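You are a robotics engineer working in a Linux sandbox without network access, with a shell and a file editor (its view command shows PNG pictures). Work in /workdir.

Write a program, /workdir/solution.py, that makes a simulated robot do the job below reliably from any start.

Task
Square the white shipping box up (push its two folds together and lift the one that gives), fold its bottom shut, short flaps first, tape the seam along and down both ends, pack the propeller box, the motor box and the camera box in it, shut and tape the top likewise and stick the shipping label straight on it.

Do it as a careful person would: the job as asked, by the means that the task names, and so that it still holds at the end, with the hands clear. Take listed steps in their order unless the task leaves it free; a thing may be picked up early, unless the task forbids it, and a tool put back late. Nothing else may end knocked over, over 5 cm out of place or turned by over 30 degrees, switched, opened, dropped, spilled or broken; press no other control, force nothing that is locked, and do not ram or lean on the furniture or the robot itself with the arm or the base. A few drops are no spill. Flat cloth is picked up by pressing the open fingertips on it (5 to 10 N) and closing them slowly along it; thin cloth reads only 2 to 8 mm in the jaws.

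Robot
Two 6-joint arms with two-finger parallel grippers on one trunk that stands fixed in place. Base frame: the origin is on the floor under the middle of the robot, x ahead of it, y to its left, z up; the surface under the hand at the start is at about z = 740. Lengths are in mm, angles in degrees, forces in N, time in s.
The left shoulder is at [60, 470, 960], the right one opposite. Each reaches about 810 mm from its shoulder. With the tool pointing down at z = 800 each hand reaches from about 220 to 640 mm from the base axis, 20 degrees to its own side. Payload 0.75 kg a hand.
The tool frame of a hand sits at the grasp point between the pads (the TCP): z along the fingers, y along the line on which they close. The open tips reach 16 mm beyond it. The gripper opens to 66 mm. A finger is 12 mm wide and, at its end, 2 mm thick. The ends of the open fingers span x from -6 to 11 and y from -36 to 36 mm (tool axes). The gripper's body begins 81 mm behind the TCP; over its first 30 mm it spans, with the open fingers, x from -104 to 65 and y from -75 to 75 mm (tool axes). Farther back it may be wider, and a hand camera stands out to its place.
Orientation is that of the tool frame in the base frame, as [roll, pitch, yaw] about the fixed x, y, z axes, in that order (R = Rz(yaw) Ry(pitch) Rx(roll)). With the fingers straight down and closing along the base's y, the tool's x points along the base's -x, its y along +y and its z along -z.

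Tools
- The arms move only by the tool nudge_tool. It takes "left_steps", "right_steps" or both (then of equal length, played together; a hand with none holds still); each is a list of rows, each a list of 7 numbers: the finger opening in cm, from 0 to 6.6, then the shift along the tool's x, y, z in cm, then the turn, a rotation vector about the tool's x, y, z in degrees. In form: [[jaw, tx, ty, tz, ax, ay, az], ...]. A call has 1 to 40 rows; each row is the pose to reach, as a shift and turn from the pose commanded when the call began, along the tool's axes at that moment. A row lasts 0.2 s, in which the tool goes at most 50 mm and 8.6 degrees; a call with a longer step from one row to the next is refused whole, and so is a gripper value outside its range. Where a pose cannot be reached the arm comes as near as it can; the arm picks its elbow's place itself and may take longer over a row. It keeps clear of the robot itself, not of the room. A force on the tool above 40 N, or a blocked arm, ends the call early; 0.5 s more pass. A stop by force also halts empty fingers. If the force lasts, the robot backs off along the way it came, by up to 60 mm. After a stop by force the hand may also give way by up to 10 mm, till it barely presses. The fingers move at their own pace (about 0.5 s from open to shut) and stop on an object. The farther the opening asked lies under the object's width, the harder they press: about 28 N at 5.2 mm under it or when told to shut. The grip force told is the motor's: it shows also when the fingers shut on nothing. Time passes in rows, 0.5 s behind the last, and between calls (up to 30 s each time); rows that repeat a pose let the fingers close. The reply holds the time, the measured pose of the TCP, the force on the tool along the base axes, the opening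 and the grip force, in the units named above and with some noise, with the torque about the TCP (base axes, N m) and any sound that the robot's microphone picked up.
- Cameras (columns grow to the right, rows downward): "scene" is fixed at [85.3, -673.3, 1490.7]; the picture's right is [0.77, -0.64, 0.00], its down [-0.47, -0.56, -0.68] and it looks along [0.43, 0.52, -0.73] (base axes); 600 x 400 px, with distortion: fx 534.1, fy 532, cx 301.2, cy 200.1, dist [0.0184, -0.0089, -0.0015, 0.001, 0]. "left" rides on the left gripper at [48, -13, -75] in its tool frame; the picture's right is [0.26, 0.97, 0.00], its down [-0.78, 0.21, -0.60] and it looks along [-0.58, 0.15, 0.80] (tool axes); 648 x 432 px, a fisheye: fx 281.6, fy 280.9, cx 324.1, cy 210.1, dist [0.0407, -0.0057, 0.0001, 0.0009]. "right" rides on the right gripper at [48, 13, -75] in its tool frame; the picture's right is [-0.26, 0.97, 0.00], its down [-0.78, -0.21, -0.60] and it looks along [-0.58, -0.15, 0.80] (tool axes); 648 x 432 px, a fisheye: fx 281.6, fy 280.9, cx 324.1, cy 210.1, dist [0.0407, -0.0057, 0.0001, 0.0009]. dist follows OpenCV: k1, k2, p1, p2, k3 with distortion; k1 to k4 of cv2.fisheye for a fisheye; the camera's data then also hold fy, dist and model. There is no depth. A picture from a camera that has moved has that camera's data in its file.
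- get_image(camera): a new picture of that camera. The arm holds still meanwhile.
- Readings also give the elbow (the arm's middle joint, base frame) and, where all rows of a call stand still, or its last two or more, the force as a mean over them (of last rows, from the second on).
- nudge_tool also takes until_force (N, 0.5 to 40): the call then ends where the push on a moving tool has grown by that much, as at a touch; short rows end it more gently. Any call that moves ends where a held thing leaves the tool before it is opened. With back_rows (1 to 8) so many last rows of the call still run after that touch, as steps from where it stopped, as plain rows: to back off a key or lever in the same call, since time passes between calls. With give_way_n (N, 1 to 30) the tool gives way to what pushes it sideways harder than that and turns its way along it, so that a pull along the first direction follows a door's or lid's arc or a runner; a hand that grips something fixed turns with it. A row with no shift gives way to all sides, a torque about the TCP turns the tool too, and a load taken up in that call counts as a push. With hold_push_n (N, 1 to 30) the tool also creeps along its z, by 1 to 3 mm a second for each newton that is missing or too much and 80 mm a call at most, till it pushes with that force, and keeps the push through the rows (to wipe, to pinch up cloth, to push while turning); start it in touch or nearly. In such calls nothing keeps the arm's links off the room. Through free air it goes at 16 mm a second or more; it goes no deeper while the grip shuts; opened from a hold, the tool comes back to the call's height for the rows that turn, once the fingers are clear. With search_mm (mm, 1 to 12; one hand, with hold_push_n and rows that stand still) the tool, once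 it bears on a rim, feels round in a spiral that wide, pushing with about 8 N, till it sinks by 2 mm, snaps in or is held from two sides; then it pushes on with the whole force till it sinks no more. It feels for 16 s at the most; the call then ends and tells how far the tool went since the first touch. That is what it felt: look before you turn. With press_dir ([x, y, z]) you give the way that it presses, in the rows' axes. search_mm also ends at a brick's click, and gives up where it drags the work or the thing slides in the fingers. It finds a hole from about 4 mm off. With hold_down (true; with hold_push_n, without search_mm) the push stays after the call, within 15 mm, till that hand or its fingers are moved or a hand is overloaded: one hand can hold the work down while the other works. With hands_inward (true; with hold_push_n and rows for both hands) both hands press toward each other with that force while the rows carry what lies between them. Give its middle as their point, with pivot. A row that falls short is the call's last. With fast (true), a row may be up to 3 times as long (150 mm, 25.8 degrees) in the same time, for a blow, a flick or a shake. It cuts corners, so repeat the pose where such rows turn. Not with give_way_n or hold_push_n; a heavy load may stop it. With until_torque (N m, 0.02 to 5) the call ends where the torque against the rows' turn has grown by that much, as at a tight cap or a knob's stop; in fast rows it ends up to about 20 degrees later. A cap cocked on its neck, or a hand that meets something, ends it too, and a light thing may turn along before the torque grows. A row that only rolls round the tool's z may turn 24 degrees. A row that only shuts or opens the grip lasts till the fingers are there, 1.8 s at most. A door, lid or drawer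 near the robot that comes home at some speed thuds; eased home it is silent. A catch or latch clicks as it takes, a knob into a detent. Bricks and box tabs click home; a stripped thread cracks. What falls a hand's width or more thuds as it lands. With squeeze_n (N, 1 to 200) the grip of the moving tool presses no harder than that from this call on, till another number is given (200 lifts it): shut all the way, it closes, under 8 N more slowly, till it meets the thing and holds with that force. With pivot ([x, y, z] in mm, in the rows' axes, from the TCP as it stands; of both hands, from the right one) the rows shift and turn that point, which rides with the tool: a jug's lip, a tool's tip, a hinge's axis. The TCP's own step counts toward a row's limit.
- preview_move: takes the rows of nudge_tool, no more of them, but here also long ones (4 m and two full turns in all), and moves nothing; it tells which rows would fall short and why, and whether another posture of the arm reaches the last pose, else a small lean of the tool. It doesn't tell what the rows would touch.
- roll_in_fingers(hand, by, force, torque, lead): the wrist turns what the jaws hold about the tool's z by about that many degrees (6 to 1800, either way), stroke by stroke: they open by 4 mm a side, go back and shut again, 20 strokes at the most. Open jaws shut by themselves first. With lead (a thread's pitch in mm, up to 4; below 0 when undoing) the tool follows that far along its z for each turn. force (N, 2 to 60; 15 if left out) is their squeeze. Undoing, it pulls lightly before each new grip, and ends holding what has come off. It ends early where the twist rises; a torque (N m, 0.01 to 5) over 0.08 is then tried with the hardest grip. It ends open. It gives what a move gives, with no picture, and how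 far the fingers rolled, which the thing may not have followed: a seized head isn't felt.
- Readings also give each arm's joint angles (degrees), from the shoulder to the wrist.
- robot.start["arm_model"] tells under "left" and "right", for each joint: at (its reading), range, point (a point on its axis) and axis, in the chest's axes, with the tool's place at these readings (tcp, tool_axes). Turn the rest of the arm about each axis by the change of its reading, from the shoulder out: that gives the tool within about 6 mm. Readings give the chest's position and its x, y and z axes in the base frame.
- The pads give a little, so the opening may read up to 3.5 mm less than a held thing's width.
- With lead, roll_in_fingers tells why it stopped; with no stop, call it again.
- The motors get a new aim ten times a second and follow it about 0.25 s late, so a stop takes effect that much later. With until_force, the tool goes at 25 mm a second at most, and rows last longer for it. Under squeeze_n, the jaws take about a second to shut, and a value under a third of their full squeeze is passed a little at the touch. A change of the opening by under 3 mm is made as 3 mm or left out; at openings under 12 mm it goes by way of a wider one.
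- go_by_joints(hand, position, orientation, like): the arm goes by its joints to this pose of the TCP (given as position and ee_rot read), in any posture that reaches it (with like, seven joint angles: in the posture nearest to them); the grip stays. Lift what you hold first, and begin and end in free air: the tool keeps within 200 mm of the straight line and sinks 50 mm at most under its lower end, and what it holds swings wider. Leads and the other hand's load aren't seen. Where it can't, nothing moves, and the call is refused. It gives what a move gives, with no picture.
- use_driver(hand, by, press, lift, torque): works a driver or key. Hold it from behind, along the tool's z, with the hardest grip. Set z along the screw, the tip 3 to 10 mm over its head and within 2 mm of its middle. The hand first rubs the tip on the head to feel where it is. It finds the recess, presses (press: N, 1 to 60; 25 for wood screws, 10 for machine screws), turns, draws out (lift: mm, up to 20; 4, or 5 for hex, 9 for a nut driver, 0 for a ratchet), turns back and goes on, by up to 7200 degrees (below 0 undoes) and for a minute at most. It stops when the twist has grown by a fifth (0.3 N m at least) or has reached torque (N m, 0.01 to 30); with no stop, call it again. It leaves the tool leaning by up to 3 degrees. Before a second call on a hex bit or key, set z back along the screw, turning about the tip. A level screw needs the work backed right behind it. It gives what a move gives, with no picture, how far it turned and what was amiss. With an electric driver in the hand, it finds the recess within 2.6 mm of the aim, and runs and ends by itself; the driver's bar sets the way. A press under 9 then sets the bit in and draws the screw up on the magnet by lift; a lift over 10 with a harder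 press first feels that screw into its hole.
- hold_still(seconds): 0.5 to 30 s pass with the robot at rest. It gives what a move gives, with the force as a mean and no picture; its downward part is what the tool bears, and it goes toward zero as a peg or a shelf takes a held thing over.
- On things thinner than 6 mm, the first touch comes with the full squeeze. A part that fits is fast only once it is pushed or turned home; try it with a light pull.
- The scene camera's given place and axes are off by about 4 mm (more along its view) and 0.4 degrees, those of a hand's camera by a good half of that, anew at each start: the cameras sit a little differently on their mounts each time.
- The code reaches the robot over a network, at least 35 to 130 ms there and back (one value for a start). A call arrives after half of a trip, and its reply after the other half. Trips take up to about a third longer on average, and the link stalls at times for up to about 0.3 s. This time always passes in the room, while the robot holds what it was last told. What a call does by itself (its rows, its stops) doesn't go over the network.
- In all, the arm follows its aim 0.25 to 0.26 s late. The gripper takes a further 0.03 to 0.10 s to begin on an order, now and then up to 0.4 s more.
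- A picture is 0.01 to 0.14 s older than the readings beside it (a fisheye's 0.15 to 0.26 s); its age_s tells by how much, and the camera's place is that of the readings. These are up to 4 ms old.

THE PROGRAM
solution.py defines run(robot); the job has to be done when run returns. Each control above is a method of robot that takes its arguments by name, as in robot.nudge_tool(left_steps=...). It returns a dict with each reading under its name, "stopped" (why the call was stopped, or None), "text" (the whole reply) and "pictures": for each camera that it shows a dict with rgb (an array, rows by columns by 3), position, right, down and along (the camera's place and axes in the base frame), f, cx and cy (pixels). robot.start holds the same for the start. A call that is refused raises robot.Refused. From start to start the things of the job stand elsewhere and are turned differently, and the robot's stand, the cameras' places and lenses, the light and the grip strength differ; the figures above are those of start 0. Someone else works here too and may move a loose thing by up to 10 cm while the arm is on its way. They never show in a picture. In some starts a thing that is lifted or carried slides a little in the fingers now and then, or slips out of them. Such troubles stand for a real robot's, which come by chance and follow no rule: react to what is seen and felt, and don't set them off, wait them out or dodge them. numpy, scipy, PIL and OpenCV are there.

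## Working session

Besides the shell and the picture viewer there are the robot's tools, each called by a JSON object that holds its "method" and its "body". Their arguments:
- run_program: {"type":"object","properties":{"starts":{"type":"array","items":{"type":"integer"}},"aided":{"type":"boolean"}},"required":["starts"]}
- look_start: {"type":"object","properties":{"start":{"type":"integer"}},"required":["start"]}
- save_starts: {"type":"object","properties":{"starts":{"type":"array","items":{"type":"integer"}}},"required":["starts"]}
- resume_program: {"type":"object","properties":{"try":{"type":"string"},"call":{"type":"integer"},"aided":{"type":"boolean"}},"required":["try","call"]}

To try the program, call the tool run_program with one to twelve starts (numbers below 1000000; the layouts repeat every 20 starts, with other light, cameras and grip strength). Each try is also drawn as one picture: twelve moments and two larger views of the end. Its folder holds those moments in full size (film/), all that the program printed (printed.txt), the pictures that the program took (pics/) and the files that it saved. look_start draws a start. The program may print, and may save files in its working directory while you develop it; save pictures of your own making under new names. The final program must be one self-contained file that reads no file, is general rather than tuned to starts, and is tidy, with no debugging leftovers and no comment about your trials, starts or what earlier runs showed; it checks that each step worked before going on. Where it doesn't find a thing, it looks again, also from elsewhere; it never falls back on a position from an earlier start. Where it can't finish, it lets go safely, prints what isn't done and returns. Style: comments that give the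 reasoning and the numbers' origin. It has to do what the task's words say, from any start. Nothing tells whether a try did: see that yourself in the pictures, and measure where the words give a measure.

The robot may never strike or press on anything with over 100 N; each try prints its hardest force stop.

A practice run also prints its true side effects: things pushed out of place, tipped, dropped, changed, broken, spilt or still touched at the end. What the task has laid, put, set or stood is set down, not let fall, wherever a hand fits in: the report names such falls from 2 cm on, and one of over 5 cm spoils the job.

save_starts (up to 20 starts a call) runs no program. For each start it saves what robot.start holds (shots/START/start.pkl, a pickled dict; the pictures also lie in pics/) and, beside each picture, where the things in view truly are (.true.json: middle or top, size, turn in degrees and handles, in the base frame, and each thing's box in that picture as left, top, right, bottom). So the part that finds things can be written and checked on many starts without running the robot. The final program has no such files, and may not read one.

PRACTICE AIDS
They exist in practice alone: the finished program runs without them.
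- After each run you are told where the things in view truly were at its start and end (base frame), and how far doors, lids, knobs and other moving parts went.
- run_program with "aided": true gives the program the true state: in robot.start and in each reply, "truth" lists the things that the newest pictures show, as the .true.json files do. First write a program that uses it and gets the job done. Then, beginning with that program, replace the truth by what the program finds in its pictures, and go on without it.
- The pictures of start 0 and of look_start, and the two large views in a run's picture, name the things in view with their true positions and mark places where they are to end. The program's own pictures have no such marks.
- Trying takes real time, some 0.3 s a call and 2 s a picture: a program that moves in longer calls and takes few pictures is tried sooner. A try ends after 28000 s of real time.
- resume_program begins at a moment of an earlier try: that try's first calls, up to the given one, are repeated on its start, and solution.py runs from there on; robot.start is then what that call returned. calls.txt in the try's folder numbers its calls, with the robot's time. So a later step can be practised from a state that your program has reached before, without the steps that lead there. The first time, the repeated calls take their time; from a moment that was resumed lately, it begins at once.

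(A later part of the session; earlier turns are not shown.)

```bash
cd /workdir; cat final/3plan.py final/5things.py
```

```text
# ---------------------------------------------------------------------------------------------------------------
# Keeping clear. Things are blocks, the arms and what they hold are balls (x, y, z, radius).


def block(centre, size, R=None):
    return pose(centre, R), np.asarray(size, float) / 2


def moved(T, balls):
    return np.column_stack([apply(T, balls[:, :3]), balls[:, 3]])


def fill(blocks):
    """Balls that fill the blocks."""
    balls = []
    for T, half in blocks:
        r = half.min()
        spots = [np.linspace(r - h, h - r, int(np.ceil((h - r) / max(r, 19))) + 1) for h in half]
        balls += [[*apply(T, p), 1.15 * r] for p in itertools.product(*spots)]
    return np.array(balls)


class Space:
    def __init__(self, blocks):
        back = np.array([inv(T)[:3] for T, _ in blocks])
        self.axes, self.origins = back[:, :, :3].reshape(-1, 3), back[:, :, 3].reshape(-1, 1)
        self.halves = np.array([half for _, half in blocks]).reshape(-1, 1)

    def gap(self, balls):
        """Least distance of the balls from the blocks; below zero where they overlap."""
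        out = (np.abs(self.axes @ balls[:, :3].T + self.origins) - self.halves).reshape(-1, 3, len(balls))
        distance = np.sqrt((np.maximum(out, 0) ** 2).sum(axis=1)) + np.minimum(out.max(axis=1), 0)
        return (distance - balls[:, 3]).min()


# The robot's plate, which overhangs the table, and the mast on it; and the feet of the arms.
BODY = Space([block([-115, 0, 783], [600, 1400, 100]), block([-260, 0, 1300], [150, 200, 1000])])
FEET = Space([block(SHOULDER[h] - 50 * Z, [150, 150, 200]) for h in HANDS])
# In tool axes: the jaws' rail, their motor, the camera, the counterweight on the other side, the wrist; one finger.
HAND_BALLS = np.array([(0, y, -89, 24) for y in range(-56, 57, 28)] + [
    (-13, 0, -122, 35), (55, 13, -82, 18), (55, -13, -82, 18), (-50, 0, -120, 25), (-97, -22, -118, 30),
    (-97, 22, -118, 30), (-5, 0, -165, 38), (0, 0, -205, 38)], float)
FINGER_BALLS = np.array([(3, 2, 11, 5), (2, 5, -2, 9), (1, 9, -22, 16), (0, 13, -48, 25)], float)
LINK_RADIUS, LINK_BALLS, REACH = 36.0, 11, 603.0


def arm_balls(hand, q, opening, load=None):
    """Balls on upper arm and forearm, then on the hand's body, then on the fingers and on the load (in tool axes)."""
    T, points, _ = chain(hand, q)
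    along = np.linspace(0, 1, 7)[:, None]
    links = np.vstack([points[1] + along[2:] * (points[2] - points[1]), points[2] + along[1:] * (points[3] - points[2])])
    finger = FINGER_BALLS + [0, opening / 2, 0, 0]
    local = np.vstack([HAND_BALLS, finger, finger * [1, -1, 1, 1]] + ([] if load is None else [load]))
    return np.vstack([np.column_stack([links, np.full(LINK_BALLS, LINK_RADIUS)]), moved(T, local)])


def true_balls(arm, q, opening, load=None):
    return moved(arm.foot(), arm_balls(arm.hand, q + arm.errors.value[:6], opening, load))


def apart(ours, theirs):
    return (np.linalg.norm(ours[:, None, :3] - theirs[:, :3], axis=2) - ours[:, 3:] - theirs[:, 3]).min()


def body_gap(arm, q, opening, balls):
    """The robot keeps clear of its body by its readings, so that has to hold both as read and in truth."""
    true = min(BODY.gap(balls), FEET.gap(balls[LINK_BALLS:]))
    return min(true, BODY.gap(arm_balls(arm.hand, q, opening))) if true < 50 else true


class Cramped(Exception):
    """A rehearsed action has too little room."""


class Rehearsal:
    """Takes the same orders as the real bot but moves nothing: it finds the least room (mm) that an action would have."""

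    def __init__(self, arms, space, need):
        self.arms, self.space, self.need, self.room = arms, space, need, np.inf
        self.jaw, self.load = {h: OPEN for h in HANDS}, {h: None for h in HANDS}
        self.at, self.q, self.balls, self.swept = {}, {}, {}, []

    def limit(self, room):
        self.room = min(self.room, room)
        if self.room <= self.need:
            raise Cramped

    def travel(self, **poses):
        for h, T in poses.items():
            arm = self.arms[h]
            q = arm.joints_at(T)
            stretch = REACH - np.linalg.norm(T[:3, 3] - HAND * T[:3, 2] - SHOULDER[h])
            # A degree of a joint's range counts as 3 mm; the elbow's lower end is taken care of by the stretch.
            self.limit(min(stretch, 3 * (Q_MAX - q).min(), 3 * np.delete(q - Q_MIN, 2).min()))
            balls = true_balls(arm, q, self.jaw[h], self.load[h])
            body = balls[:LINK_BALLS + len(HAND_BALLS)]
            # The balls stand out beyond the parts by some 5 mm, and fingers and load may well touch the table.
            self.limit(5 + min(self.space.gap(balls), body_gap(arm, q, self.jaw[h], balls), (body[:, 2] - body[:, 3]).min() - TABLE + 10))
            self.at[h], self.q[h], self.balls[h] = T, q, balls
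            self.swept.append(balls)
        if len(self.balls) == 2:
            self.limit(10 + apart(*self.balls.values()))

    def arrive(self, thing, **poses):
        self.travel(**poses)

    def pose(self, hand):
        return self.at[hand]

    def move(self, step=None, turn=None, push=None, wait=None, **poses):
        paths = as_lists(poses)
        if self.at.keys() >= paths.keys():
            paths = subdivide(self.at, paths, 50, 25)
        count = len(next(iter(paths.values())))
        for k in range(count):
            now, before = {h: path[k] for h, path in paths.items()}, dict(self.q)
            if k == count - 1 or any(h not in self.at or max(np.array(gap(self.at[h], T)) / [25, 15]) > 1 for h, T in now.items()):
                self.travel(**now)
                # A wrist that whirls round passes its singularity or the end of its range.
                self.limit(min(90 - np.abs(self.q[h] - before.get(h, self.q[h])).max() for h in now))

    def jaws(self, **openings):
        self.jaw.update(openings)

    grip = jaws

    def hold(self, hand, thing, grasp):
        grasp = inv(thing.in_hand) if thing.holder else grasp
        self.load[hand] = moved(inv(grasp), thing.own_balls)
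        return grasp

    def release(self, hand):
        self.load[hand] = None

    def sweep(self, balls):
        """Takes in the room that the moving box needs. Flat, it passes under the robot's plate."""
        self.limit(min(self.space.gap(balls), BODY.gap(np.vstack([balls[balls[:, 2] > TABLE + 25], [500, 0, 0, 0]]))))
        self.swept.append(balls + [0, 0, 0, 8])

    def settle(self, *hands, tolerance=None):
        pass


class Mover(Bot):
    """Adds free travel that keeps clear of the things, of the robot's body and of the other arm."""

    def __init__(self, robot):
        super().__init__(robot)
        self.things, self.fixed = [], []
        self.chance = np.random.default_rng(0)

    def space(self, without=(), also=()):
        things = [thing for thing in self.things if thing not in without and not thing.holder]
        return Space(self.fixed + [b for thing in [*things, *also] for b in thing.blocks()])

    def pose(self, hand):
        return self.arms[hand].pose

    def load(self, hand):
        held = self.arms[hand].held
        return moved(held.in_hand, held.own_balls) if held else None

    def balls(self, hand):
        arm = self.arms[hand]
        return true_balls(arm, arm.q, arm.opening, self.load(hand))

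    def release(self, hand):
        self.arms[hand].held.set_free()

    def sweep(self, balls):
        """Only a rehearsal needs to know."""

    def rehearse(self, space, need, action, *arguments):
        """Rehearses an action, and breaks off where it has no more room than `need`."""
        rehearsal = Rehearsal(self.arms, space, need)
        try:
            action(rehearsal, *arguments)
        except Cramped:
            pass
        return rehearsal

    def route(self, hand, goal, margin=22.0):
        """Waypoints in joint space. Near its ends a route need be no clearer than the ends are."""
        arm, space, load = self.arms[hand], self.space(), self.load(hand)
        start, opening, theirs = arm.q, arm.opening, self.balls(other(hand))
        weights = vec(1, 1, 0.8, 0.35, 0.4, 0.25)

        def length(dq):
            return np.abs(dq * weights).sum(axis=-1)

        def gaps(q):
            balls = true_balls(arm, q, opening, load)
            return vec(space.gap(balls), (balls[:, 2] - balls[:, 3]).min() - TABLE, body_gap(arm, q, opening, balls), apart(balls, theirs) - 12)

        ends = [(q, gaps(q) - 1.5) for q in (start, goal)]

        def free(a, b):
            n = int(length(b - a) / 2) + 1
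            for k in sorted(range(1, n + 1), key=lambda k: k * 0.618 % 1):
                q = a + (b - a) * k / n
                if (gaps(q) < np.minimum(margin, np.min([there + 1.2 * length(q - end) for end, there in ends], axis=0))).any():
                    return False
            return True

        if free(start, goal):
            return [start, goal]
        # Two trees grow toward each other from both ends (RRT-Connect); then the path is cut short.
        low = np.maximum(np.minimum(start, goal) - vec(30, 45, 45, 40, 40, 25), Q_MIN)
        high = np.minimum(np.maximum(start, goal) + vec(30, 15, 45, 40, 40, 25), Q_MAX)
        trees = [[[start]], [[goal]]]
        for count in range(3000):
            grow, meet = trees[count % 2], trees[1 - count % 2]
            sample = self.chance.uniform(low, high)
            near = grow[length(np.array([branch[-1] for branch in grow]) - sample).argmin()]
            new = near[-1] + min(1, self.chance.uniform(3, 40) / length(near[-1] - sample)) * (sample - near[-1])
            if not free(near[-1], new):
                continue
            grow.append(near + [new])
            mate = meet[length(np.array([branch[-1] for branch in meet]) - new).argmin()]
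            if free(new, mate[-1]):
                path = (grow[-1] + mate[::-1])[::-1 if count % 2 else 1]
                for _ in range(30):
                    i, j = sorted(self.chance.choice(len(path) - 1, 2, replace=False))
                    a, b = (path[k] + self.chance.uniform() * (path[k + 1] - path[k]) for k in (i, j))
                    if free(a, b):
                        path = path[:i + 1] + [a, b] + path[j + 1:]
                return path
        raise Hindered(f"no free way for the {hand} arm")

    def travel(self, **poses):
        """Takes the hands to these poses, first the one that the other would not stand in the way of.

        Jaws that are to close do so beforehand, those that are to open afterwards.
        """
        openings = {h: self.arms[h].jaw for h in poses}
        self.grip(**{h: min(opening, self.arms[h].jaw_sent) for h, opening in openings.items()})
        goals = {h: self.arms[h].joints_at(T) for h, T in poses.items()}
        order = sorted(poses, key=lambda h: -apart(true_balls(self.arms[h], goals[h], OPEN, self.load(h)), self.balls(other(h))))
        for h in order:
            arm, path = self.arms[h], self.route(h, goals[h])
            fine = [a + (b - a) * s for a, b in zip(path, path[1:]) for s in np.linspace(0, 1, int(2 * np.abs(b - a).max()) + 2)[1:]]
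            step, turn = (25, 5) if arm.held else (40, 7.5)
            rows = [arm.q]
            for q, after in zip(fine, fine[1:]):
                far, turned = gap(fk(h, rows[-1]), fk(h, after))
                if far > step or turned > turn or np.abs(after - rows[-1]).max() > 9:
                    rows.append(q)
            arm.trim = np.zeros(6)
            self.follow({h: rows[1:] + [goals[h]]})
        self.grip(**openings)


# ---------------------------------------------------------------------------------------------------------------
# The things of the job. Their sizes were measured in the pictures.


def cuboid(size, centre=(0, 0, 0)):
    return np.array(list(itertools.product((-0.5, 0.5), repeat=3))) * size + centre


class Thing:
    """A rigid thing, on the table (`where` holds x, y and its turn) or in a hand (`slip` is how it has slid there).

    `shapes` are its coloured solids, `own_blocks` the room that it takes, `levels` the heights and colours by which it is
    sought, within `region` and `turns`.
    """

    mass, middle, tip, width, shaded = 0.05, np.zeros(3), np.zeros(3), 0.0, False

    def __init__(self, name):
        self.name, self.holder, self.in_hand, self.met, self.packed = name, None, None, 0.0, False
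        # Jaws fix a thing along their own y; it slides across that and turns about it.
        self.where, self.slip = Unknown([60, 60, 30]), Unknown([6, 1.5, 6, 2, 8, 2])

    @property
    def unknowns(self):
        return [self.slip if self.holder else self.where]

    def frame(self):
        if self.holder:
            return self.holder.pose @ nudged(self.slip.value) @ self.in_hand
        x, y, turn = self.where.value[:3]
        return pose([x, y, self.height], rz(turn))

    def frames(self):
        return [self.frame()] * len(self.shapes)

    def solids(self):
        return [(apply(T, corners), colour) for T, (corners, colour) in zip(self.frames(), self.shapes)]

    def blocks(self):
        return [(self.frame() @ T, half) for T, half in self.own_blocks]

    def own_balls(self):
        return fill(self.own_blocks)

    def at(self, *where):
        """A copy that stands elsewhere, for planning."""
        twin = copy.copy(self)
        twin.holder, twin.where = None, Unknown(self.where.spread, [*where, *self.where.value[len(where):]])
        return twin

    def become(self, twin):
        self.where.expect(twin.where.value)

    def taken_by(self, arm, in_hand):
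        self.holder, self.in_hand, arm.held = arm, in_hand, self
        self.slip.expect(0)

    def set_free(self):
        T = self.frame()
        self.where.expect([*T[:2, 3], heading(T[:, 0])])
        self.holder.held = self.holder = None


class Ware(Thing):
    """One of the three small boxes.

    Its slot: x, y and turn in the shipping box, the roll that keeps the hand off the near flap, and how far from its
    middle it is held. The hand fits in only with its rail along the box, so the wares lie crosswise; and they keep to
    the middle, where the short flaps do not reach when they are creased.
    """

    region, turns = ((160, 700), (-250, 450)), np.arange(-90, 90, 5)

    def __init__(self, name, size, colour, slot):
        super().__init__(name)
        self.slot = slot
        self.size, self.width, self.height = vec(*size), size[1], TABLE + size[2] / 2
        self.shapes, self.own_blocks = [(cuboid(size), colour)], [block([0, 0, 0], size)]
        self.levels = [(TABLE + size[2] - 8, colour)]


class Gun(Thing):
    """The tape gun as it lies: x from the handle to the head, z across the roll. Its tip is the roller's axis."""

    mass, middle, tip, width = 0.45, vec(22, -3, 0), vec(137.5, -52, 0), 21.0
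    height, levels = TABLE + 29, [(TABLE + 50, ORANGE), (TABLE + 40, BLUE)]
    region, turns = ((250, 680), (-750, -300)), np.arange(-45, 61, 4)
    roll, hub = (np.array([rz(a) @ [r, 0, z] for a in range(0, 360, 10) for z in zs]) + [35, 7, 0] for r, zs in ((54, (-24, 24)), (35.6, (26.2, 26.3))))
    handle = np.vstack([cuboid(size, [-89, -17, 0]) for size in ([127, 21, 26], [123, 11, 36])])
    own_blocks = [block([35, 7, 0], [108, 56, 56], rz(a)) for a in (0, 60, 120)] + [
        block([-89, -17, 0], [127, 22, 36]), block([113, -35, 0], [85, 28, 56], rz(-35)), block([-25, 0, -26], [50, 50, 6])]

    @property
    def shapes(self):
        """A hand that has its camera on the side of the head sees the hub, whose outline is the clearest."""
        return [(self.hub, BLUE)] if self.holder and self.in_hand[0, 0] > 0 else [(self.roll, ORANGE), (self.handle, BLUE)]


class Label(Thing):
    """The label on its feeder: x points from its free end, which overhangs by 24 mm, to the end that sticks."""

    mass, height, levels = 0.0, TABLE + 75, [(TABLE + 75, WHITE)]
    region, turns = ((330, 750), (-80, 360)), np.arange(-60, 61, 4)
    shapes, own_blocks = [(cuboid([114, 76, 0.2]), WHITE)], [block([0, 0, 0], [114, 76, 4])]


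class Feeder(Thing):
    """It is placed by the label on it."""

    height, shapes, own_blocks = TABLE + 37.5, [], [block([26, 0, 0], [118, 120, 75])]


class Leaflet(Thing):
    """It stands like a roof, with the ridge along y."""

    height, levels = TABLE, [(TABLE + 5, WHITE), (TABLE + 60, WHITE)]
    region, turns = ((560, 920), (-420, 60)), np.arange(-30, 31, 3)
    shapes = [(np.array([[x, y, z] for y in (-210, 210) for x, z in ((-96.5, 0), (96.5, 0), (0, 265))]), WHITE)]
    own_blocks = [block([side * 43.5, 0, 131], [10, 420, 282], ry(-side * 20)) for side in (1, -1)]


LONG, SHORT, CARD, FLAP = 220.0, 150.0, 3.5, 75.0    # inside
LONG_HINGE, SHORT_HINGE = 50.5, 46.5                 # from the walls' middle: the short flaps fold under the long ones
HINGES = (SHORT_HINGE, SHORT_HINGE, LONG_HINGE, LONG_HINGE)


class Box(Thing):
    """The shipping box. Its y runs along the long walls, its z along the tube, toward the flaps that are worked on.

    `where` also holds the corner angle (0 flat, 90 square), `flaps` the angles (0 upright, 90 shut) of those flaps at
    +y, -y, +x and -x. It lies on the long wall at -x, stands on its open top flaps, or stands on its shut bottom.
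    """

    region = (200, 600), (-330, 100)
    shapes = [(part, WHITE) for length, hinge in zip((SHORT, SHORT, LONG, LONG), HINGES) for part in (
        cuboid([CARD, length, 2 * hinge], [CARD / 2, 0, 0]), *[cuboid([CARD, length - 6, FLAP], [0, 0, FLAP / 2])] * 2)]

    def __init__(self):
        super().__init__("shipping box")
        self.where, self.flaps = Unknown([60, 60, 30, 10], [0, 0, 0, 2]), Unknown([3] * 4)
        self.stance = "lying"

    @property
    def unknowns(self):
        return [self.where] if self.stance == "lying" else [self.where, self.flaps]

    @property
    def height(self):
        return TABLE + {"lying": CARD, "on flaps": LONG_HINGE + FLAP, "on bottom": LONG_HINGE + CARD / 2}[self.stance]

    @property
    def turns(self):
        return np.arange(-45, 46 if self.stance == "lying" else 135, 3)

    @property
    def shaded(self):
        return self.stance != "lying"

    @property
    def levels(self):
        return [(self.height + dz, WHITE) for dz in ((3 + SHORT / 2 * sin(self.corner - 2),) if self.stance == "lying" else (-40, 40))]

    @property
    def corner(self):
        return self.where.value[3]

    def ground(self):
        """On the table, under the middle of the tube or, while it lies, of the wall that it lies on."""
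        x, y, turn = self.where.value[:3]
        return pose([x, y, TABLE], rz(turn))

    def frame(self):
        T = shifted(self.ground(), (self.height - TABLE) * Z)
        return T @ pose(R=ry(-90)) @ pose(rz(self.corner) @ (-SHORT / 2 * Y)) if self.stance == "lying" else T

    def rim(self):
        """Level with the hinges of the long flaps; shut, these lie with half their thickness above it."""
        return self.frame() @ pose(LONG_HINGE * Z)

    def frames(self):
        middle, across = self.frame(), rz(self.corner) @ -Y
        walls = [pose(LONG / 2 * Y, rz(self.corner)), pose(-LONG / 2 * Y, rz(self.corner + 180)),
                 pose(SHORT / 2 * across), pose(-SHORT / 2 * across, rz(180))]
        below = rx(180) @ ry(-90 * (self.stance == "on bottom"))
        return [middle @ wall @ part for wall, hinge, angle in zip(walls, HINGES, self.flaps.value) for part in (
            np.eye(4), pose([CARD / 2, 0, hinge], ry(-angle)), pose([CARD / 2, 0, -hinge], below))]

    def blocks(self):
        return [(T @ pose(corners.mean(axis=0)), np.ptp(corners, axis=0) / 2) for T, (corners, _) in zip(self.frames(), self.shapes)]

    def balls(self):
        return np.vstack([moved(T, balls) for T, balls in zip(self.frames(), PANEL_BALLS)])

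    def inner_points(self):
        """Points on the walls, well inside their edges."""
        spots = np.array([(CARD / 2, y, z) for y in np.linspace(-1, 1, 9) for z in np.linspace(-42, 42, 5)])
        return np.vstack([apply(T, spots * [1, length / 2 - 6, 1]) for T, length in zip(self.frames()[::3], (SHORT, SHORT, LONG, LONG))])

    def floor_points(self):
        """Points inside the upright box, level with the tops of the wares."""
        return apply(self.ground(), [(x, y, 36) for x in range(-70, 71, 7) for y in range(-105, 106, 7)])

    def tape_track(self):
        """Points that the tape has to cover on the seam and on each end, with the normals there."""
        rim = self.rim()
        seam = apply(rim, [(x, y, CARD) for x in (-9, 9) for y in range(-104, 105, 8)]), rim[:3, 2]
        return [seam] + [(apply(rim, [(x, side * (LONG / 2 + CARD), z) for x in (-9, 9) for z in range(-40, -9, 5)]), side * rim[:3, 1]) for side in (1, -1)]

    def footing(self):
        """The corners on which it rests."""
        if self.stance == "lying":
            return apply(self.ground(), cuboid([2 * LONG_HINGE, LONG + SHORT, 0], [0, -SHORT / 2, 0]))
        return np.vstack([apply(T, [[0, -LONG / 2, 0], [0, LONG / 2, 0]]) for T in self.frames()[6::3]])

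    def at(self, *where, corner=None, stance=None, flaps=None):
        twin = super().at(*where)
        twin.where.expect([*twin.where.value[:3], twin.corner if corner is None else corner])
        twin.stance = stance or self.stance
        twin.flaps = Unknown(self.flaps.spread, self.flaps.value if flaps is None else flaps)
        return twin

    def become(self, twin):
        super().become(twin)
        self.stance = twin.stance
        self.flaps.expect(twin.flaps.value)


PANEL_BALLS = [fill([block(corners.mean(axis=0), np.ptp(corners, axis=0))]) for corners, _ in Box.shapes]
```

```bash
cd /workdir; cat final/6acts.py
```

```text
# ---------------------------------------------------------------------------------------------------------------
# Actions. Each gives orders to `bot`, the real one or a rehearsal of it. Its last arguments are the ways in which
# it can be done. Without a target, one that moves the box is rehearsed no farther than its setting out.
# Side +1 is the left hand's, side -1 the right hand's.

# A hand that has nothing to do waits here, high and far out, with its camera toward the work.
REST = {"left": pose([250, 400, 1080], axes_zx(lean(-50, 25), -rz(-50) @ X)),
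        "right": pose([270, -470, 1080], axes_zx(lean(50, 25), -rz(50) @ X))}


def both(function, *arguments):
    return {"left": function(1, *arguments), "right": function(-1, *arguments)}


def pick(bot, thing, hand, grasp):
    """Takes a thing from the table. `grasp` is the tool's pose in the thing's frame."""
    def above(height):
        return {hand: shifted(thing.frame() @ grasp, height * Z)}

    bot.jaws(**{hand: min(OPEN, thing.width + 18)})
    bot.travel(**{other(hand): REST[other(hand)]})
    bot.arrive(thing, **above(75))
    for height in (45, 0):
        bot.move(**above(height), step=10)
        bot.settle(hand)
    lifted = above(80)
    bot.grip(**{hand: 0})
    bot.hold(hand, thing, grasp)
    bot.move(**lifted, step=12)


def put(bot, thing, hand, grasp, place):
    """Lays the thing down with its frame at `place`. For the last 8 mm the arm no longer bears its weight."""
    def above(height):
        return {hand: shifted(place @ grasp, height * Z)}

    grasp = bot.hold(hand, thing, grasp)
    bot.travel(**above(70))
    grasp = bot.hold(hand, thing, grasp)
    bot.move(**above(40), step=12)
    bot.settle(hand)
    bot.move(**above(8), step=10)
    bot.release(hand)
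    bot.move(**above(0), step=3)
    bot.grip(**{hand: min(OPEN, thing.width + 18)})
    bot.move(**above(70), step=12)


def slide(bot, box, target, along, left_way, right_way):
    """Slides the flat box over the table between the fingertips, `along` its folds from their middle.

    The left hand, which has far to reach, leans with shut fingers; the right one's stand upright and keep the fold down.
    """
    def at_fold(side, ground, out, height):
        if side > 0:
            slant, azimuth = left_way
            return ground @ tip_at([along, LONG / 2 + 3 + out, height + 1.5], lean(azimuth, slant), -rz(azimuth + 90) @ X)
        slant, facing = right_way
        point = [along, -LONG / 2 - SHORT * cos(box.corner) - out, SHORT * sin(max(box.corner - 4, 0)) + height]
        return ground @ tip_at(point, lean(90, slant), -facing * Y, 3.5 - 5.5 * facing)

    start, end = box.ground(), (target or box).ground()
    bot.jaws(left=0, right=OPEN)
    bot.arrive(box, **both(at_fold, start, 10, 50))
    bot.move(**both(at_fold, start, 10, 8), step=10)
    bot.settle(*HANDS, tolerance=1.5)
    bot.move(**both(lambda side: [at_fold(side, start, out, -0.5) for out in (10, 0)]), step=3)
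    way = [blend(start, end, s) for s in (0, 0, *np.linspace(0, 1, 7))]
    bot.move(**both(lambda side: [at_fold(side, ground, 0, -0.5) for ground in way]), step=8, turn=2,
             push=both(lambda side: -6 * side * way[5][:3, 1] - Z))
    for ground in way[4::2]:
        bot.sweep(moved(ground @ inv(start), box.balls()))
    bot.move(**both(lambda side: [at_fold(side, end, 8, height) for height in (2, 20)]), step=5)
    bot.move(**both(at_fold, end, 10, 60))


def open_up(bot, box):
    """Pushes the folds together and lifts the right one, which gives, along its arc till the box is square.

    Each fingertip stands on the table and leans so that its leading edge meets the fold at the crease, 3 and 5 mm up.
    As the left wall rises, the left hand leans out of its way.
    """
    ground = box.ground()

    def left(corner, out=0, height=-1):
        slant = np.interp(corner, [20, 80], [17, 52])
        return ground @ tip_at([0, LONG / 2 + 11 * cos(slant) + 3 * sin(corner) + out, height], lean(-90, slant), Y, 9)

    def right(corner, out=0, height=4):
        radius = np.interp(corner, [0, 30, 60], [SHORT, SHORT - 2, SHORT - 10])
        y = -LONG / 2 - radius * cos(corner) - CARD * sin(corner) - out
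        return ground @ tip_at([0, y, height + radius * sin(corner)], lean(90, 28), -Y, -2)

    def swing(first, last, **how):
        corners = np.linspace(first, last, int((last - first) / 4) + 2)
        bot.move(left=[left(corner) for corner in corners], right=[right(corner) for corner in corners], **how)

    squeeze = both(lambda side: -16 * side * ground[:3, 1])
    bot.jaws(left=OPEN, right=OPEN)
    bot.arrive(box, left=left(0, 13, 45), right=right(0, 13, 50))
    bot.move(left=left(0, 12, 5), right=right(0, 12, 10), step=10)
    bot.settle(*HANDS, tolerance=1.5)
    bot.move(left=[left(0, 12), left(0)], right=[right(0, 12), right(0)], step=3)
    bot.move(left=[left(0)] * 3, right=[right(0)] * 3, push=squeeze)
    swing(0, 10, push=squeeze)
    swing(10, 92, wait=10)
    for corner in (10, 50, 92):
        bot.sweep(box.at(corner=corner).balls())
    bot.move(right=[right(corner) for corner in range(88, 20, -4)] + [right(24, 25), right(24, 25, 60)])
    bot.move(left=left(92, 10, 60), step=12)


def stand_up(bot, box, target, facing):
    """Scoops up the upper bottom flap, pinches it, and turns the box bottom up in the air; dragged, it would fall flat."""
    rise, half = CARD + SHORT * sin(box.corner), LONG_HINGE + FLAP
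    far_edge = box.ground() @ pose([half, -SHORT / 2 * cos(box.corner), 0])

    def at_flap(edge, tipped, slant, opening):
        """The lower pad, 28 mm from its end, is at the flap's edge while the box is tipped about `edge`."""
        R = axes_zx(lean(0, slant), -facing * Y)
        return edge @ pose(ry(tipped) @ [-2 * half, 0, rise + 2 * (opening == 0)] - R @ [3.5, facing * opening / 2, -12], R)

    scoop = at_flap(far_edge, 0, 45, OPEN)
    bot.jaws(right=OPEN)
    bot.travel(left=REST["left"])
    bot.arrive(box, right=shifted(scoop, far_edge[:3, :3] @ [-40, 0, 24]))
    bot.settle("right", tolerance=2)
    bot.move(right=[shifted(scoop, far_edge[:3, :3] @ [-8, 0, -8])] + [at_flap(far_edge, a, 45 + a / 3, OPEN) for a in range(0, 26, 3)], step=6)
    bot.jaws(right=0)
    bot.move(right=at_flap(far_edge, 32, 58, 0), wait=3)
    end = target.ground() @ pose([-CARD - SHORT / 2 * sin(box.corner), 0, 0]) if target else far_edge
    way = [(shifted(blend(far_edge, end, s), 25 * Z), 32 + 58 * s) for s in np.linspace(0, bool(target), 8)]
    bot.move(right=[at_flap(edge, a, 90 - a, 0) for edge, a in way], step=10)
    for edge, a in way[::2]:
        bot.sweep(moved(edge @ pose(R=ry(a)) @ inv(far_edge), box.balls()))
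    if target:
        down = shifted(at_flap(end, 90, 0, 0), -Z)
        bot.move(right=down, step=5)
        bot.grip(right=40)
        bot.move(right=shifted(down, 60 * Z))


def carry(bot, box, target, bend, slants):
    """Carries the box by its upright short flaps. By turning them it bends the corners to `bend` on the way, if given."""
    def at_flap(side, rim, corner, lift):
        R = rz(corner - 90)
        return rim @ pose(side * (LONG / 2 * Y + R @ (CARD / 2 * Y)) + (45 + lift) * Z, R @ axes_zx(lean(0, slants[side < 0]), -X))

    start, end = box.rim(), (target or box).rim()
    way = [(blend(start, end, s), box.corner) for s in np.linspace(0, 1, 7)]
    if bend:
        way += [(end, corner) for corner in (*np.linspace(box.corner, bend, 14), *[bend] * 4, *np.linspace(bend, target.corner, 8))]
    bot.jaws(left=40, right=40)
    bot.arrive(box, **both(at_flap, *way[0], 62))
    bot.settle(*HANDS, tolerance=2)
    bot.move(**both(at_flap, *way[0], 0), step=12)
    bot.grip(left=0, right=0)
    bot.move(**both(at_flap, *way[0], 12), step=6)
    bot.move(**both(lambda side: [at_flap(side, rim, corner, 12) for rim, corner in way]), step=20)
    for rim, corner in way[3::3]:
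        bot.sweep(box.at(*rim[:2, 3], heading(rim[:, 0]), corner).balls())
    bot.move(**both(at_flap, *way[-1], -1), step=4)
    bot.grip(left=36, right=36)
    bot.move(**both(at_flap, *way[-1], 62), step=15)


def crease(bot, box, opening, slants):
    """Folds the short flaps in and pinches each against its wall. Bent that far, they spring back to about level."""
    rim = box.rim()

    def astride(side, inward, height):
        """The inner fingertip's place, from the flap's hinge, while the jaws are open."""
        point = [20, side * (LONG / 2 - inward + OPEN / 2), SHORT_HINGE - LONG_HINGE + height]
        return rim @ tip_at(point, lean(0, slants[side < 0]), -X)

    def arc(side):
        return [astride(side, 52 * sin(a) - np.interp(a, [0, 60, 90], [20, 8, 6]), 52 * cos(a) + CARD * sin(a)) for a in np.arange(0, 91, 7.5)]

    inward = (OPEN + opening) / 2 - CARD
    bot.jaws(left=OPEN, right=OPEN)
    bot.arrive(box, **both(astride, -32, 100))
    bot.settle(*HANDS, tolerance=2)
    bot.move(**both(astride, -32, 55))
    bot.move(**both(arc))
    bot.move(**both(astride, inward, -38), step=8)
    bot.grip(left=opening, right=opening)
    bot.move(**both(astride, inward, -38), wait=4)
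    bot.grip(left=OPEN, right=OPEN)
    bot.move(**both(astride, inward, 100), step=15)


def fold(bot, box, swings):
    """Folds both long flaps down at once, so that the pushes cancel. They spring back half way."""
    rim = box.rim()

    def on_flap(side, a, out=0):
        off = np.interp(a, [-35, 0, 60, 90], [11, 8, 6, CARD]) + out
        point = [side * (SHORT / 2 - 60 * sin(a) + off * cos(a)), 0, 60 * cos(a) + off * sin(a)]
        azimuth = 90 + 90 * side + swings[side < 0]
        return rim @ tip_at(point, lean(azimuth, np.interp(a, [-35, 0, 90], [52, 42, 52])), -rz(azimuth) @ X, 0)

    def against(side, a):
        return rim[:3, :3] @ vec(-side * cos(a), 0, -sin(a)) * np.interp(a, [-30, 0, 30, 90], [0, 4, 7, 9])

    first = min(0, *box.flaps.value[2:])
    bot.jaws(left=0, right=0)
    bot.arrive(box, **both(on_flap, first, 24))
    bot.settle(*HANDS, tolerance=2)
    bot.move(**both(on_flap, first, 3))
    for last in (20, 55, 92):
        bot.move(**both(lambda side: [on_flap(side, a) for a in np.linspace(first, last, 7)]), push=both(against, last), wait=3)
        first = last
    bot.move(**both(lambda side: [on_flap(side, a) for a in range(90, 19, -10)] + [on_flap(side, 20, 20)]))


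# The jaws hold the handle next to the roll, near the gun's centre of weight. To reach both ends of the box they have
# to lean toward its head; the plain grasp serves only to move the gun about.
GUN_GRASP, PLAIN_GUN_GRASP = pose([-44, -17, 4], axes_zx(lean(0, 35), X)), pose([-40, -17, 4], axes_zx(-Z, -X))


def tape(bot, box, gun, steepest, swing):
    """Rolls the tape up one end, along the seam and down the other end, while the left hand keeps the flaps shut.

    Tape sticks where the roller presses with some 6 N. The gun is always drawn, never pushed, or it would jam.
    """
    rim = box.rim()

    def roller(y, z, pitch):
        """At pitch 0 the handle points up; with more it leans the way that the gun goes."""
        return rim @ pose([0, y, z], np.column_stack([-Z, -Y, -X]) @ rz(pitch)) @ pose(-gun.tip) @ grasp

    def roller_at():
        return apply(inv(rim) @ bot.pose("right") @ inv(grasp), gun.tip)

    def roll(rows):
        for y, z, pitch, push_y, push_z, step in rows:
            bot.move(right=roller(y, z, pitch), push={"right": rim[:3, :3] @ [0, push_y, push_z]}, step=step, turn=3, wait=int(push_y == 7))

    def on_seam(height):
        return rim @ tip_at([0, 85, height], lean(-90, 38), Y, -2)

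    def beside_seam(height):
        return rim @ tip_at([62, -10, height], lean(180 + swing, 48), rz(swing) @ X, -2)

    def checked_grasp():
        held = bot.hold("right", gun, GUN_GRASP)
        if (np.array(gap(held, GUN_GRASP)) > [10, 7]).any():
            raise Hindered("the tape gun has slid in the fingers")
        return held

    grasp = checked_grasp()
    bot.jaws(left=62)
    bot.arrive(box, left=on_seam(85))
    bot.move(left=on_seam(62))
    bot.settle("left")
    bot.move(left=on_seam(25), step=8, push={"left": -14 * Z})
    bot.jaws(left=40)
    bot.move(left=on_seam(CARD), step=5, push={"left": -20 * Z})
    bot.travel(right=roller(-150, -55, -10))
    grasp = bot.hold("right", gun, grasp)
    bot.move(right=roller(-150, -55, -10))
    bot.settle("right")
    # The roller's axis (y, z), the gun's pitch, the push (y, z) and the length of a row. The end walls are at 113.5.
    roll([(-133, -58, -10, 0, 0, 5), (-121, -58, -10, 7, 0, 4), (-120, 0, -5, 7, 3, 5), (-120, 16, 8, 5, 0, 4),
          (-110, 16, 15, 2, -2, 4), (-105, 12, 17, 3, -7, 4), (-62, 12, 20, 3, -7, 5)])
    # The tape now holds the flaps, and the left hand clears the seam. It goes on holding the box down.
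    bot.move(left=on_seam(30), step=8)
    bot.jaws(left=30)
    bot.move(left=beside_seam(40))
    bot.move(left=beside_seam(CARD), step=8, push={"left": -20 * Z})
    # The gun rocks in the jaws by 4 degrees either way. So the roller rides 5 mm higher on the lid than is read, and
    # once it has dropped over the far edge, which is felt for, it hangs 10 mm lower and farther out.
    roll([(85, 11, 25, 3, -8, 6), (104, 8, steepest, 2, -8, 6)])
    level = roller_at()[2]
    for y in range(108, 144, 4):
        roll([(y, 8, steepest, 0, -8, 2)])
        if roller_at()[2] < level - 5:
            break
    roll([(126, 8, steepest, 0, 0, 4), (120, 6, steepest, -8, 0, 3), (108, -46, steepest, -8, -3, 3)])
    # Drawn away from the box, the tape tightens over the blade and is cut.
    roll([(130, -46, steepest, 0, 0, 5), (130, -20, steepest, 0, 0, 3), (134, 30, 45, 0, 0, 5), (134, 110, 25, 0, 0, 8)])
    bot.move(left=beside_seam(60), step=12)


def clasp(frame, half, roll, tilt, swing, slant, out=0):
    """Both hands on opposite walls. The left one's open fingers roll the box, the right one's shut fingers are its pivot."""
    left = tip_at([half + out + 5.5 * abs(sin(tilt)), 0, 0], [-cos(tilt), 0, -sin(tilt)], [-sin(tilt), 0, cos(tilt)])
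    return {"left": frame @ pose(R=rx(roll)) @ left, "right": frame @ tip_at([-half - out - 3, 0, 0], lean(swing, slant), -Z)}


def squeezed(bot, clasps, force, **how):
    """Moves through the clasps while the hands press toward each other."""
    across = unit(apply(clasps[-1]["left"], [3.5, 0, 16]) - apply(clasps[-1]["right"], [3.5, 0, 16]))
    bot.move(**{h: [poses[h] for poses in clasps] for h in HANDS}, push=both(lambda side: -side * force * across), **how)


def take_between(bot, box, *hold):
    bot.jaws(left=OPEN, right=0)
    bot.arrive(box, **clasp(*hold, 25))
    bot.settle(*HANDS)
    bot.move(**clasp(*hold), step=5)
    squeezed(bot, [clasp(*hold)] * 3, 15)


def set_down(bot, frame, *hold):
    lowered = clasp(shifted(frame, -3 * Z), *hold)
    squeezed(bot, [lowered], 15, step=4)
    squeezed(bot, [lowered] * 3, 0)
    bot.move(**clasp(frame, *hold, 25), step=6)


# Here the box turns clear of the table and of the robot's plate, and both arms reach it with level hands.
TURNING_PLACE = pose([315, 15, 995], rz(48))


def flip(bot, box, target, tilt, swing):
    """Turns the box over between the hands, which hold the long walls 86 mm from the shut bottom."""
    half, start = SHORT / 2 + CARD, box.rim() @ pose(-82 * Z)

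    def way(frame, roll, tilt, shares):
        """From the table straight up, then over to the turning place."""
        frames = [shifted(blend(frame, TURNING_PLACE, s * s), (s - s * s) * (TURNING_PLACE - frame)[2, 3] * Z) for s in shares]
        for T in frames[::2]:
            bot.sweep(moved(T @ pose(R=rx(roll)) @ inv(start), box.balls()))
        return [clasp(T, half, roll, tilt * (1 - s * s), swing + (-30 - swing) * s, 45 + 15 * s) for T, s in zip(frames, shares)]

    take_between(bot, box, start, half, 0, tilt, swing, 45)
    squeezed(bot, way(start, 0, tilt, np.linspace(0.1, 1, 7)), 15, step=10, turn=4)
    if target:
        end = target.ground() @ pose(86 * Z)
        squeezed(bot, [clasp(TURNING_PLACE, half, -roll, 0, -30, 60) for roll in range(6, 181, 6)], 15)
        squeezed(bot, way(end, -180, -35, np.linspace(1, 0.12, 7)), 15, step=15, turn=4)
        set_down(bot, end, half, -180, -35, swing, 45)


def shove(bot, box, target, turn, tilt, swing):
    """Carries the box between the hands, by its long walls or (turn 90) by its ends, once its flaps give no hold."""
    # Flared flaps would be in the way of hands at the long walls.
    turn = 90 if box.flaps.value.min() < -10 else turn
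    start, end = (b.rim() @ pose(-28 * Z, rz(turn)) for b in (box, target or box))
    hold = (LONG / 2 if turn else SHORT / 2) + CARD, 0, tilt, swing, 45
    take_between(bot, box, start, *hold)
    way = [shifted(blend(start, end, s), 9 * Z) for s in np.linspace(0, 1, 7)]
    squeezed(bot, [clasp(way[0], *hold)], 15, step=5)
    squeezed(bot, [clasp(T, *hold) for T in way], 15, step=15)
    for T in way[2::2]:
        bot.sweep(moved(T @ inv(start), box.balls()))
    set_down(bot, end, *hold)


def flare(bot, box, slants):
    """Bends the long top flaps outward, where they stay at some 30 degrees: between upright ones no hand fits in."""
    rim = box.rim()

    def astride(side, x, height):
        return rim @ tip_at([side * (x + OPEN / 2), 0, height + 2], lean(-90 * side, slants[side < 0]), side * Y)

    def swing(first, last, force):
        angles = np.linspace(first, last, 6)
        bot.move(**both(lambda side: [astride(side, SHORT / 2 + 55 * sin(a), 55 * cos(a)) for a in angles]),
                 push=both(lambda side: rim[:3, :3] @ vec(side * cos(last), 0, -sin(last)) * force), wait=2)

    bot.jaws(left=OPEN, right=OPEN)
    bot.arrive(box, **both(astride, 60, 98))
    bot.settle(*HANDS, tolerance=2)
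    bot.move(**both(astride, 60, 55), step=12)
    bot.move(**both(astride, 72, 55), step=6)
    swing(0, 34, 8)
    swing(34, 68, 8)
    bot.sweep(box.at(flaps=[0, 0, -70, -70]).balls())
    swing(68, 15, 0)
    bot.move(**both(astride, 85, 98))


def ware_grasp(ware, turn, slant=22, off=None):
    """From above, across the ware's width; as given, it is the grasp for packing."""
    point = [ware.slot[4] if off is None else off, 0, ware.size[2] / 2 - 3]
    return pose(R=rz(turn)) @ pose(point, axes_zx(lean(0, slant), -X))


def stow(bot, box, ware):
    """Sets the ware in the left hand down in its slot."""
    x, y, turn, roll, _ = ware.slot

    def above(height):
        # High up the left arm does not reach the far end, so the ware goes there as it sinks.
        place = [x, np.interp(height, [120, 180], [y, 24]), 2 * CARD + ware.size[2] / 2 + height]
        return box.ground() @ pose(place, rx(-roll) @ rz(turn - 90 * round(heading(grasp[:, 2]) / 90))) @ grasp

    grasp = bot.hold("left", ware, ware_grasp(ware, 0))
    bot.arrive(box, left=above(180))
    grasp = bot.hold("left", ware, grasp)
    bot.move(left=[above(180), above(120), above(100)], step=12)
    bot.settle("left")
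    bot.move(left=above(3 + ware.width / 2 * sin(roll)), step=8)
    bot.release("left")
    bot.grip(left=ware.width + 10)
    bot.move(left=[above(120), above(180)], step=15)


def label_grasp(skew, bend):
    """The fingertips are 14 mm in from the free end. They point `skew` off the label's length and `bend` down against it."""
    R = ry(bend) @ rz(skew) @ axes_zx(X, -Y)
    return pose(vec(-43, -0.3 * skew, 0) - R @ [3.5, 0, 16], R)


def peel(bot, label, skew):
    """Pinches the label's free end and peels it off upward. It then hangs 15 degrees below the fingers' line."""
    def at_label(back, *shift):
        return label.frame() @ shifted(label_grasp(skew, 18), shift) @ pose(-back * Z)

    bot.jaws(left=24)
    bot.travel(right=REST["right"])
    bot.arrive(label, left=at_label(35, 0, 0, 0))
    for back in (25, 0):
        bot.move(left=at_label(back, 0, 0, 0), step=5)
        bot.settle("left")
    bot.grip(left=0)
    bot.move(left=[at_label(0, x, 0, z) for x, z in ((0, 12), (3, 30), (10, 55), (20, 85), (20, 130))], step=4)
    bot.hold("left", label, label_grasp(skew, -15))


LABEL_X = 32.0    # on the lid's half at +x; its edge stays 8 mm from the lid's


def stick(bot, box, label, skew, swing):
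    """Sets the label's far end on the lid and lowers the rest about it; the right hand holds it down and rubs it on."""
    lid = box.rim() @ pose([LABEL_X, 0, 5.5], rz(-90))

    def lowered(angle, dip, back=0, up=0):
        """The label's line slopes by `angle` down to its far end, the fingers' line by `dip`."""
        root = pose(vec(57 - 100 * cos(angle) - back, 0, 100 * sin(angle) + up), ry(dip + 15))
        return lid @ root @ pose([43, 0, 0]) @ grasp

    def pressing(x, height):
        return lid @ tip_at([x, 0, height], lean(180 + swing, 25), rz(swing) @ X)

    def press(x):
        bot.move(right=pressing(x, 15), step=10)
        bot.move(right=pressing(x, -1), step=4, push={"right": -8 * Z})

    grasp = bot.hold("left", label, label_grasp(skew, -15))
    bot.jaws(right=50)
    bot.arrive(box, left=lowered(36, 20, up=40), right=pressing(95, 50))
    for angle in (36, 30, 22, 14, 7, 2):
        bot.move(left=lowered(angle, np.interp(angle, [2, 36], [31, 20])), step=4)
        bot.settle("left")
    bot.release("left")
    press(20)
    bot.jaws(left=12)
    bot.move(left=[lowered(2, 31, 3, 3.5)] * 4 + [lowered(2, 31, 52, 4.5)], step=3)
    bot.move(left=lowered(2, 31, 77, 57))
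    for last, x in zip((20, 48, -10, -30), (48, -10, -30, -50)):
        bot.move(right=pressing(last, 15), step=6)
        press(x)
    bot.move(right=[pressing(-50, 15), pressing(0, 70)], step=10)
```

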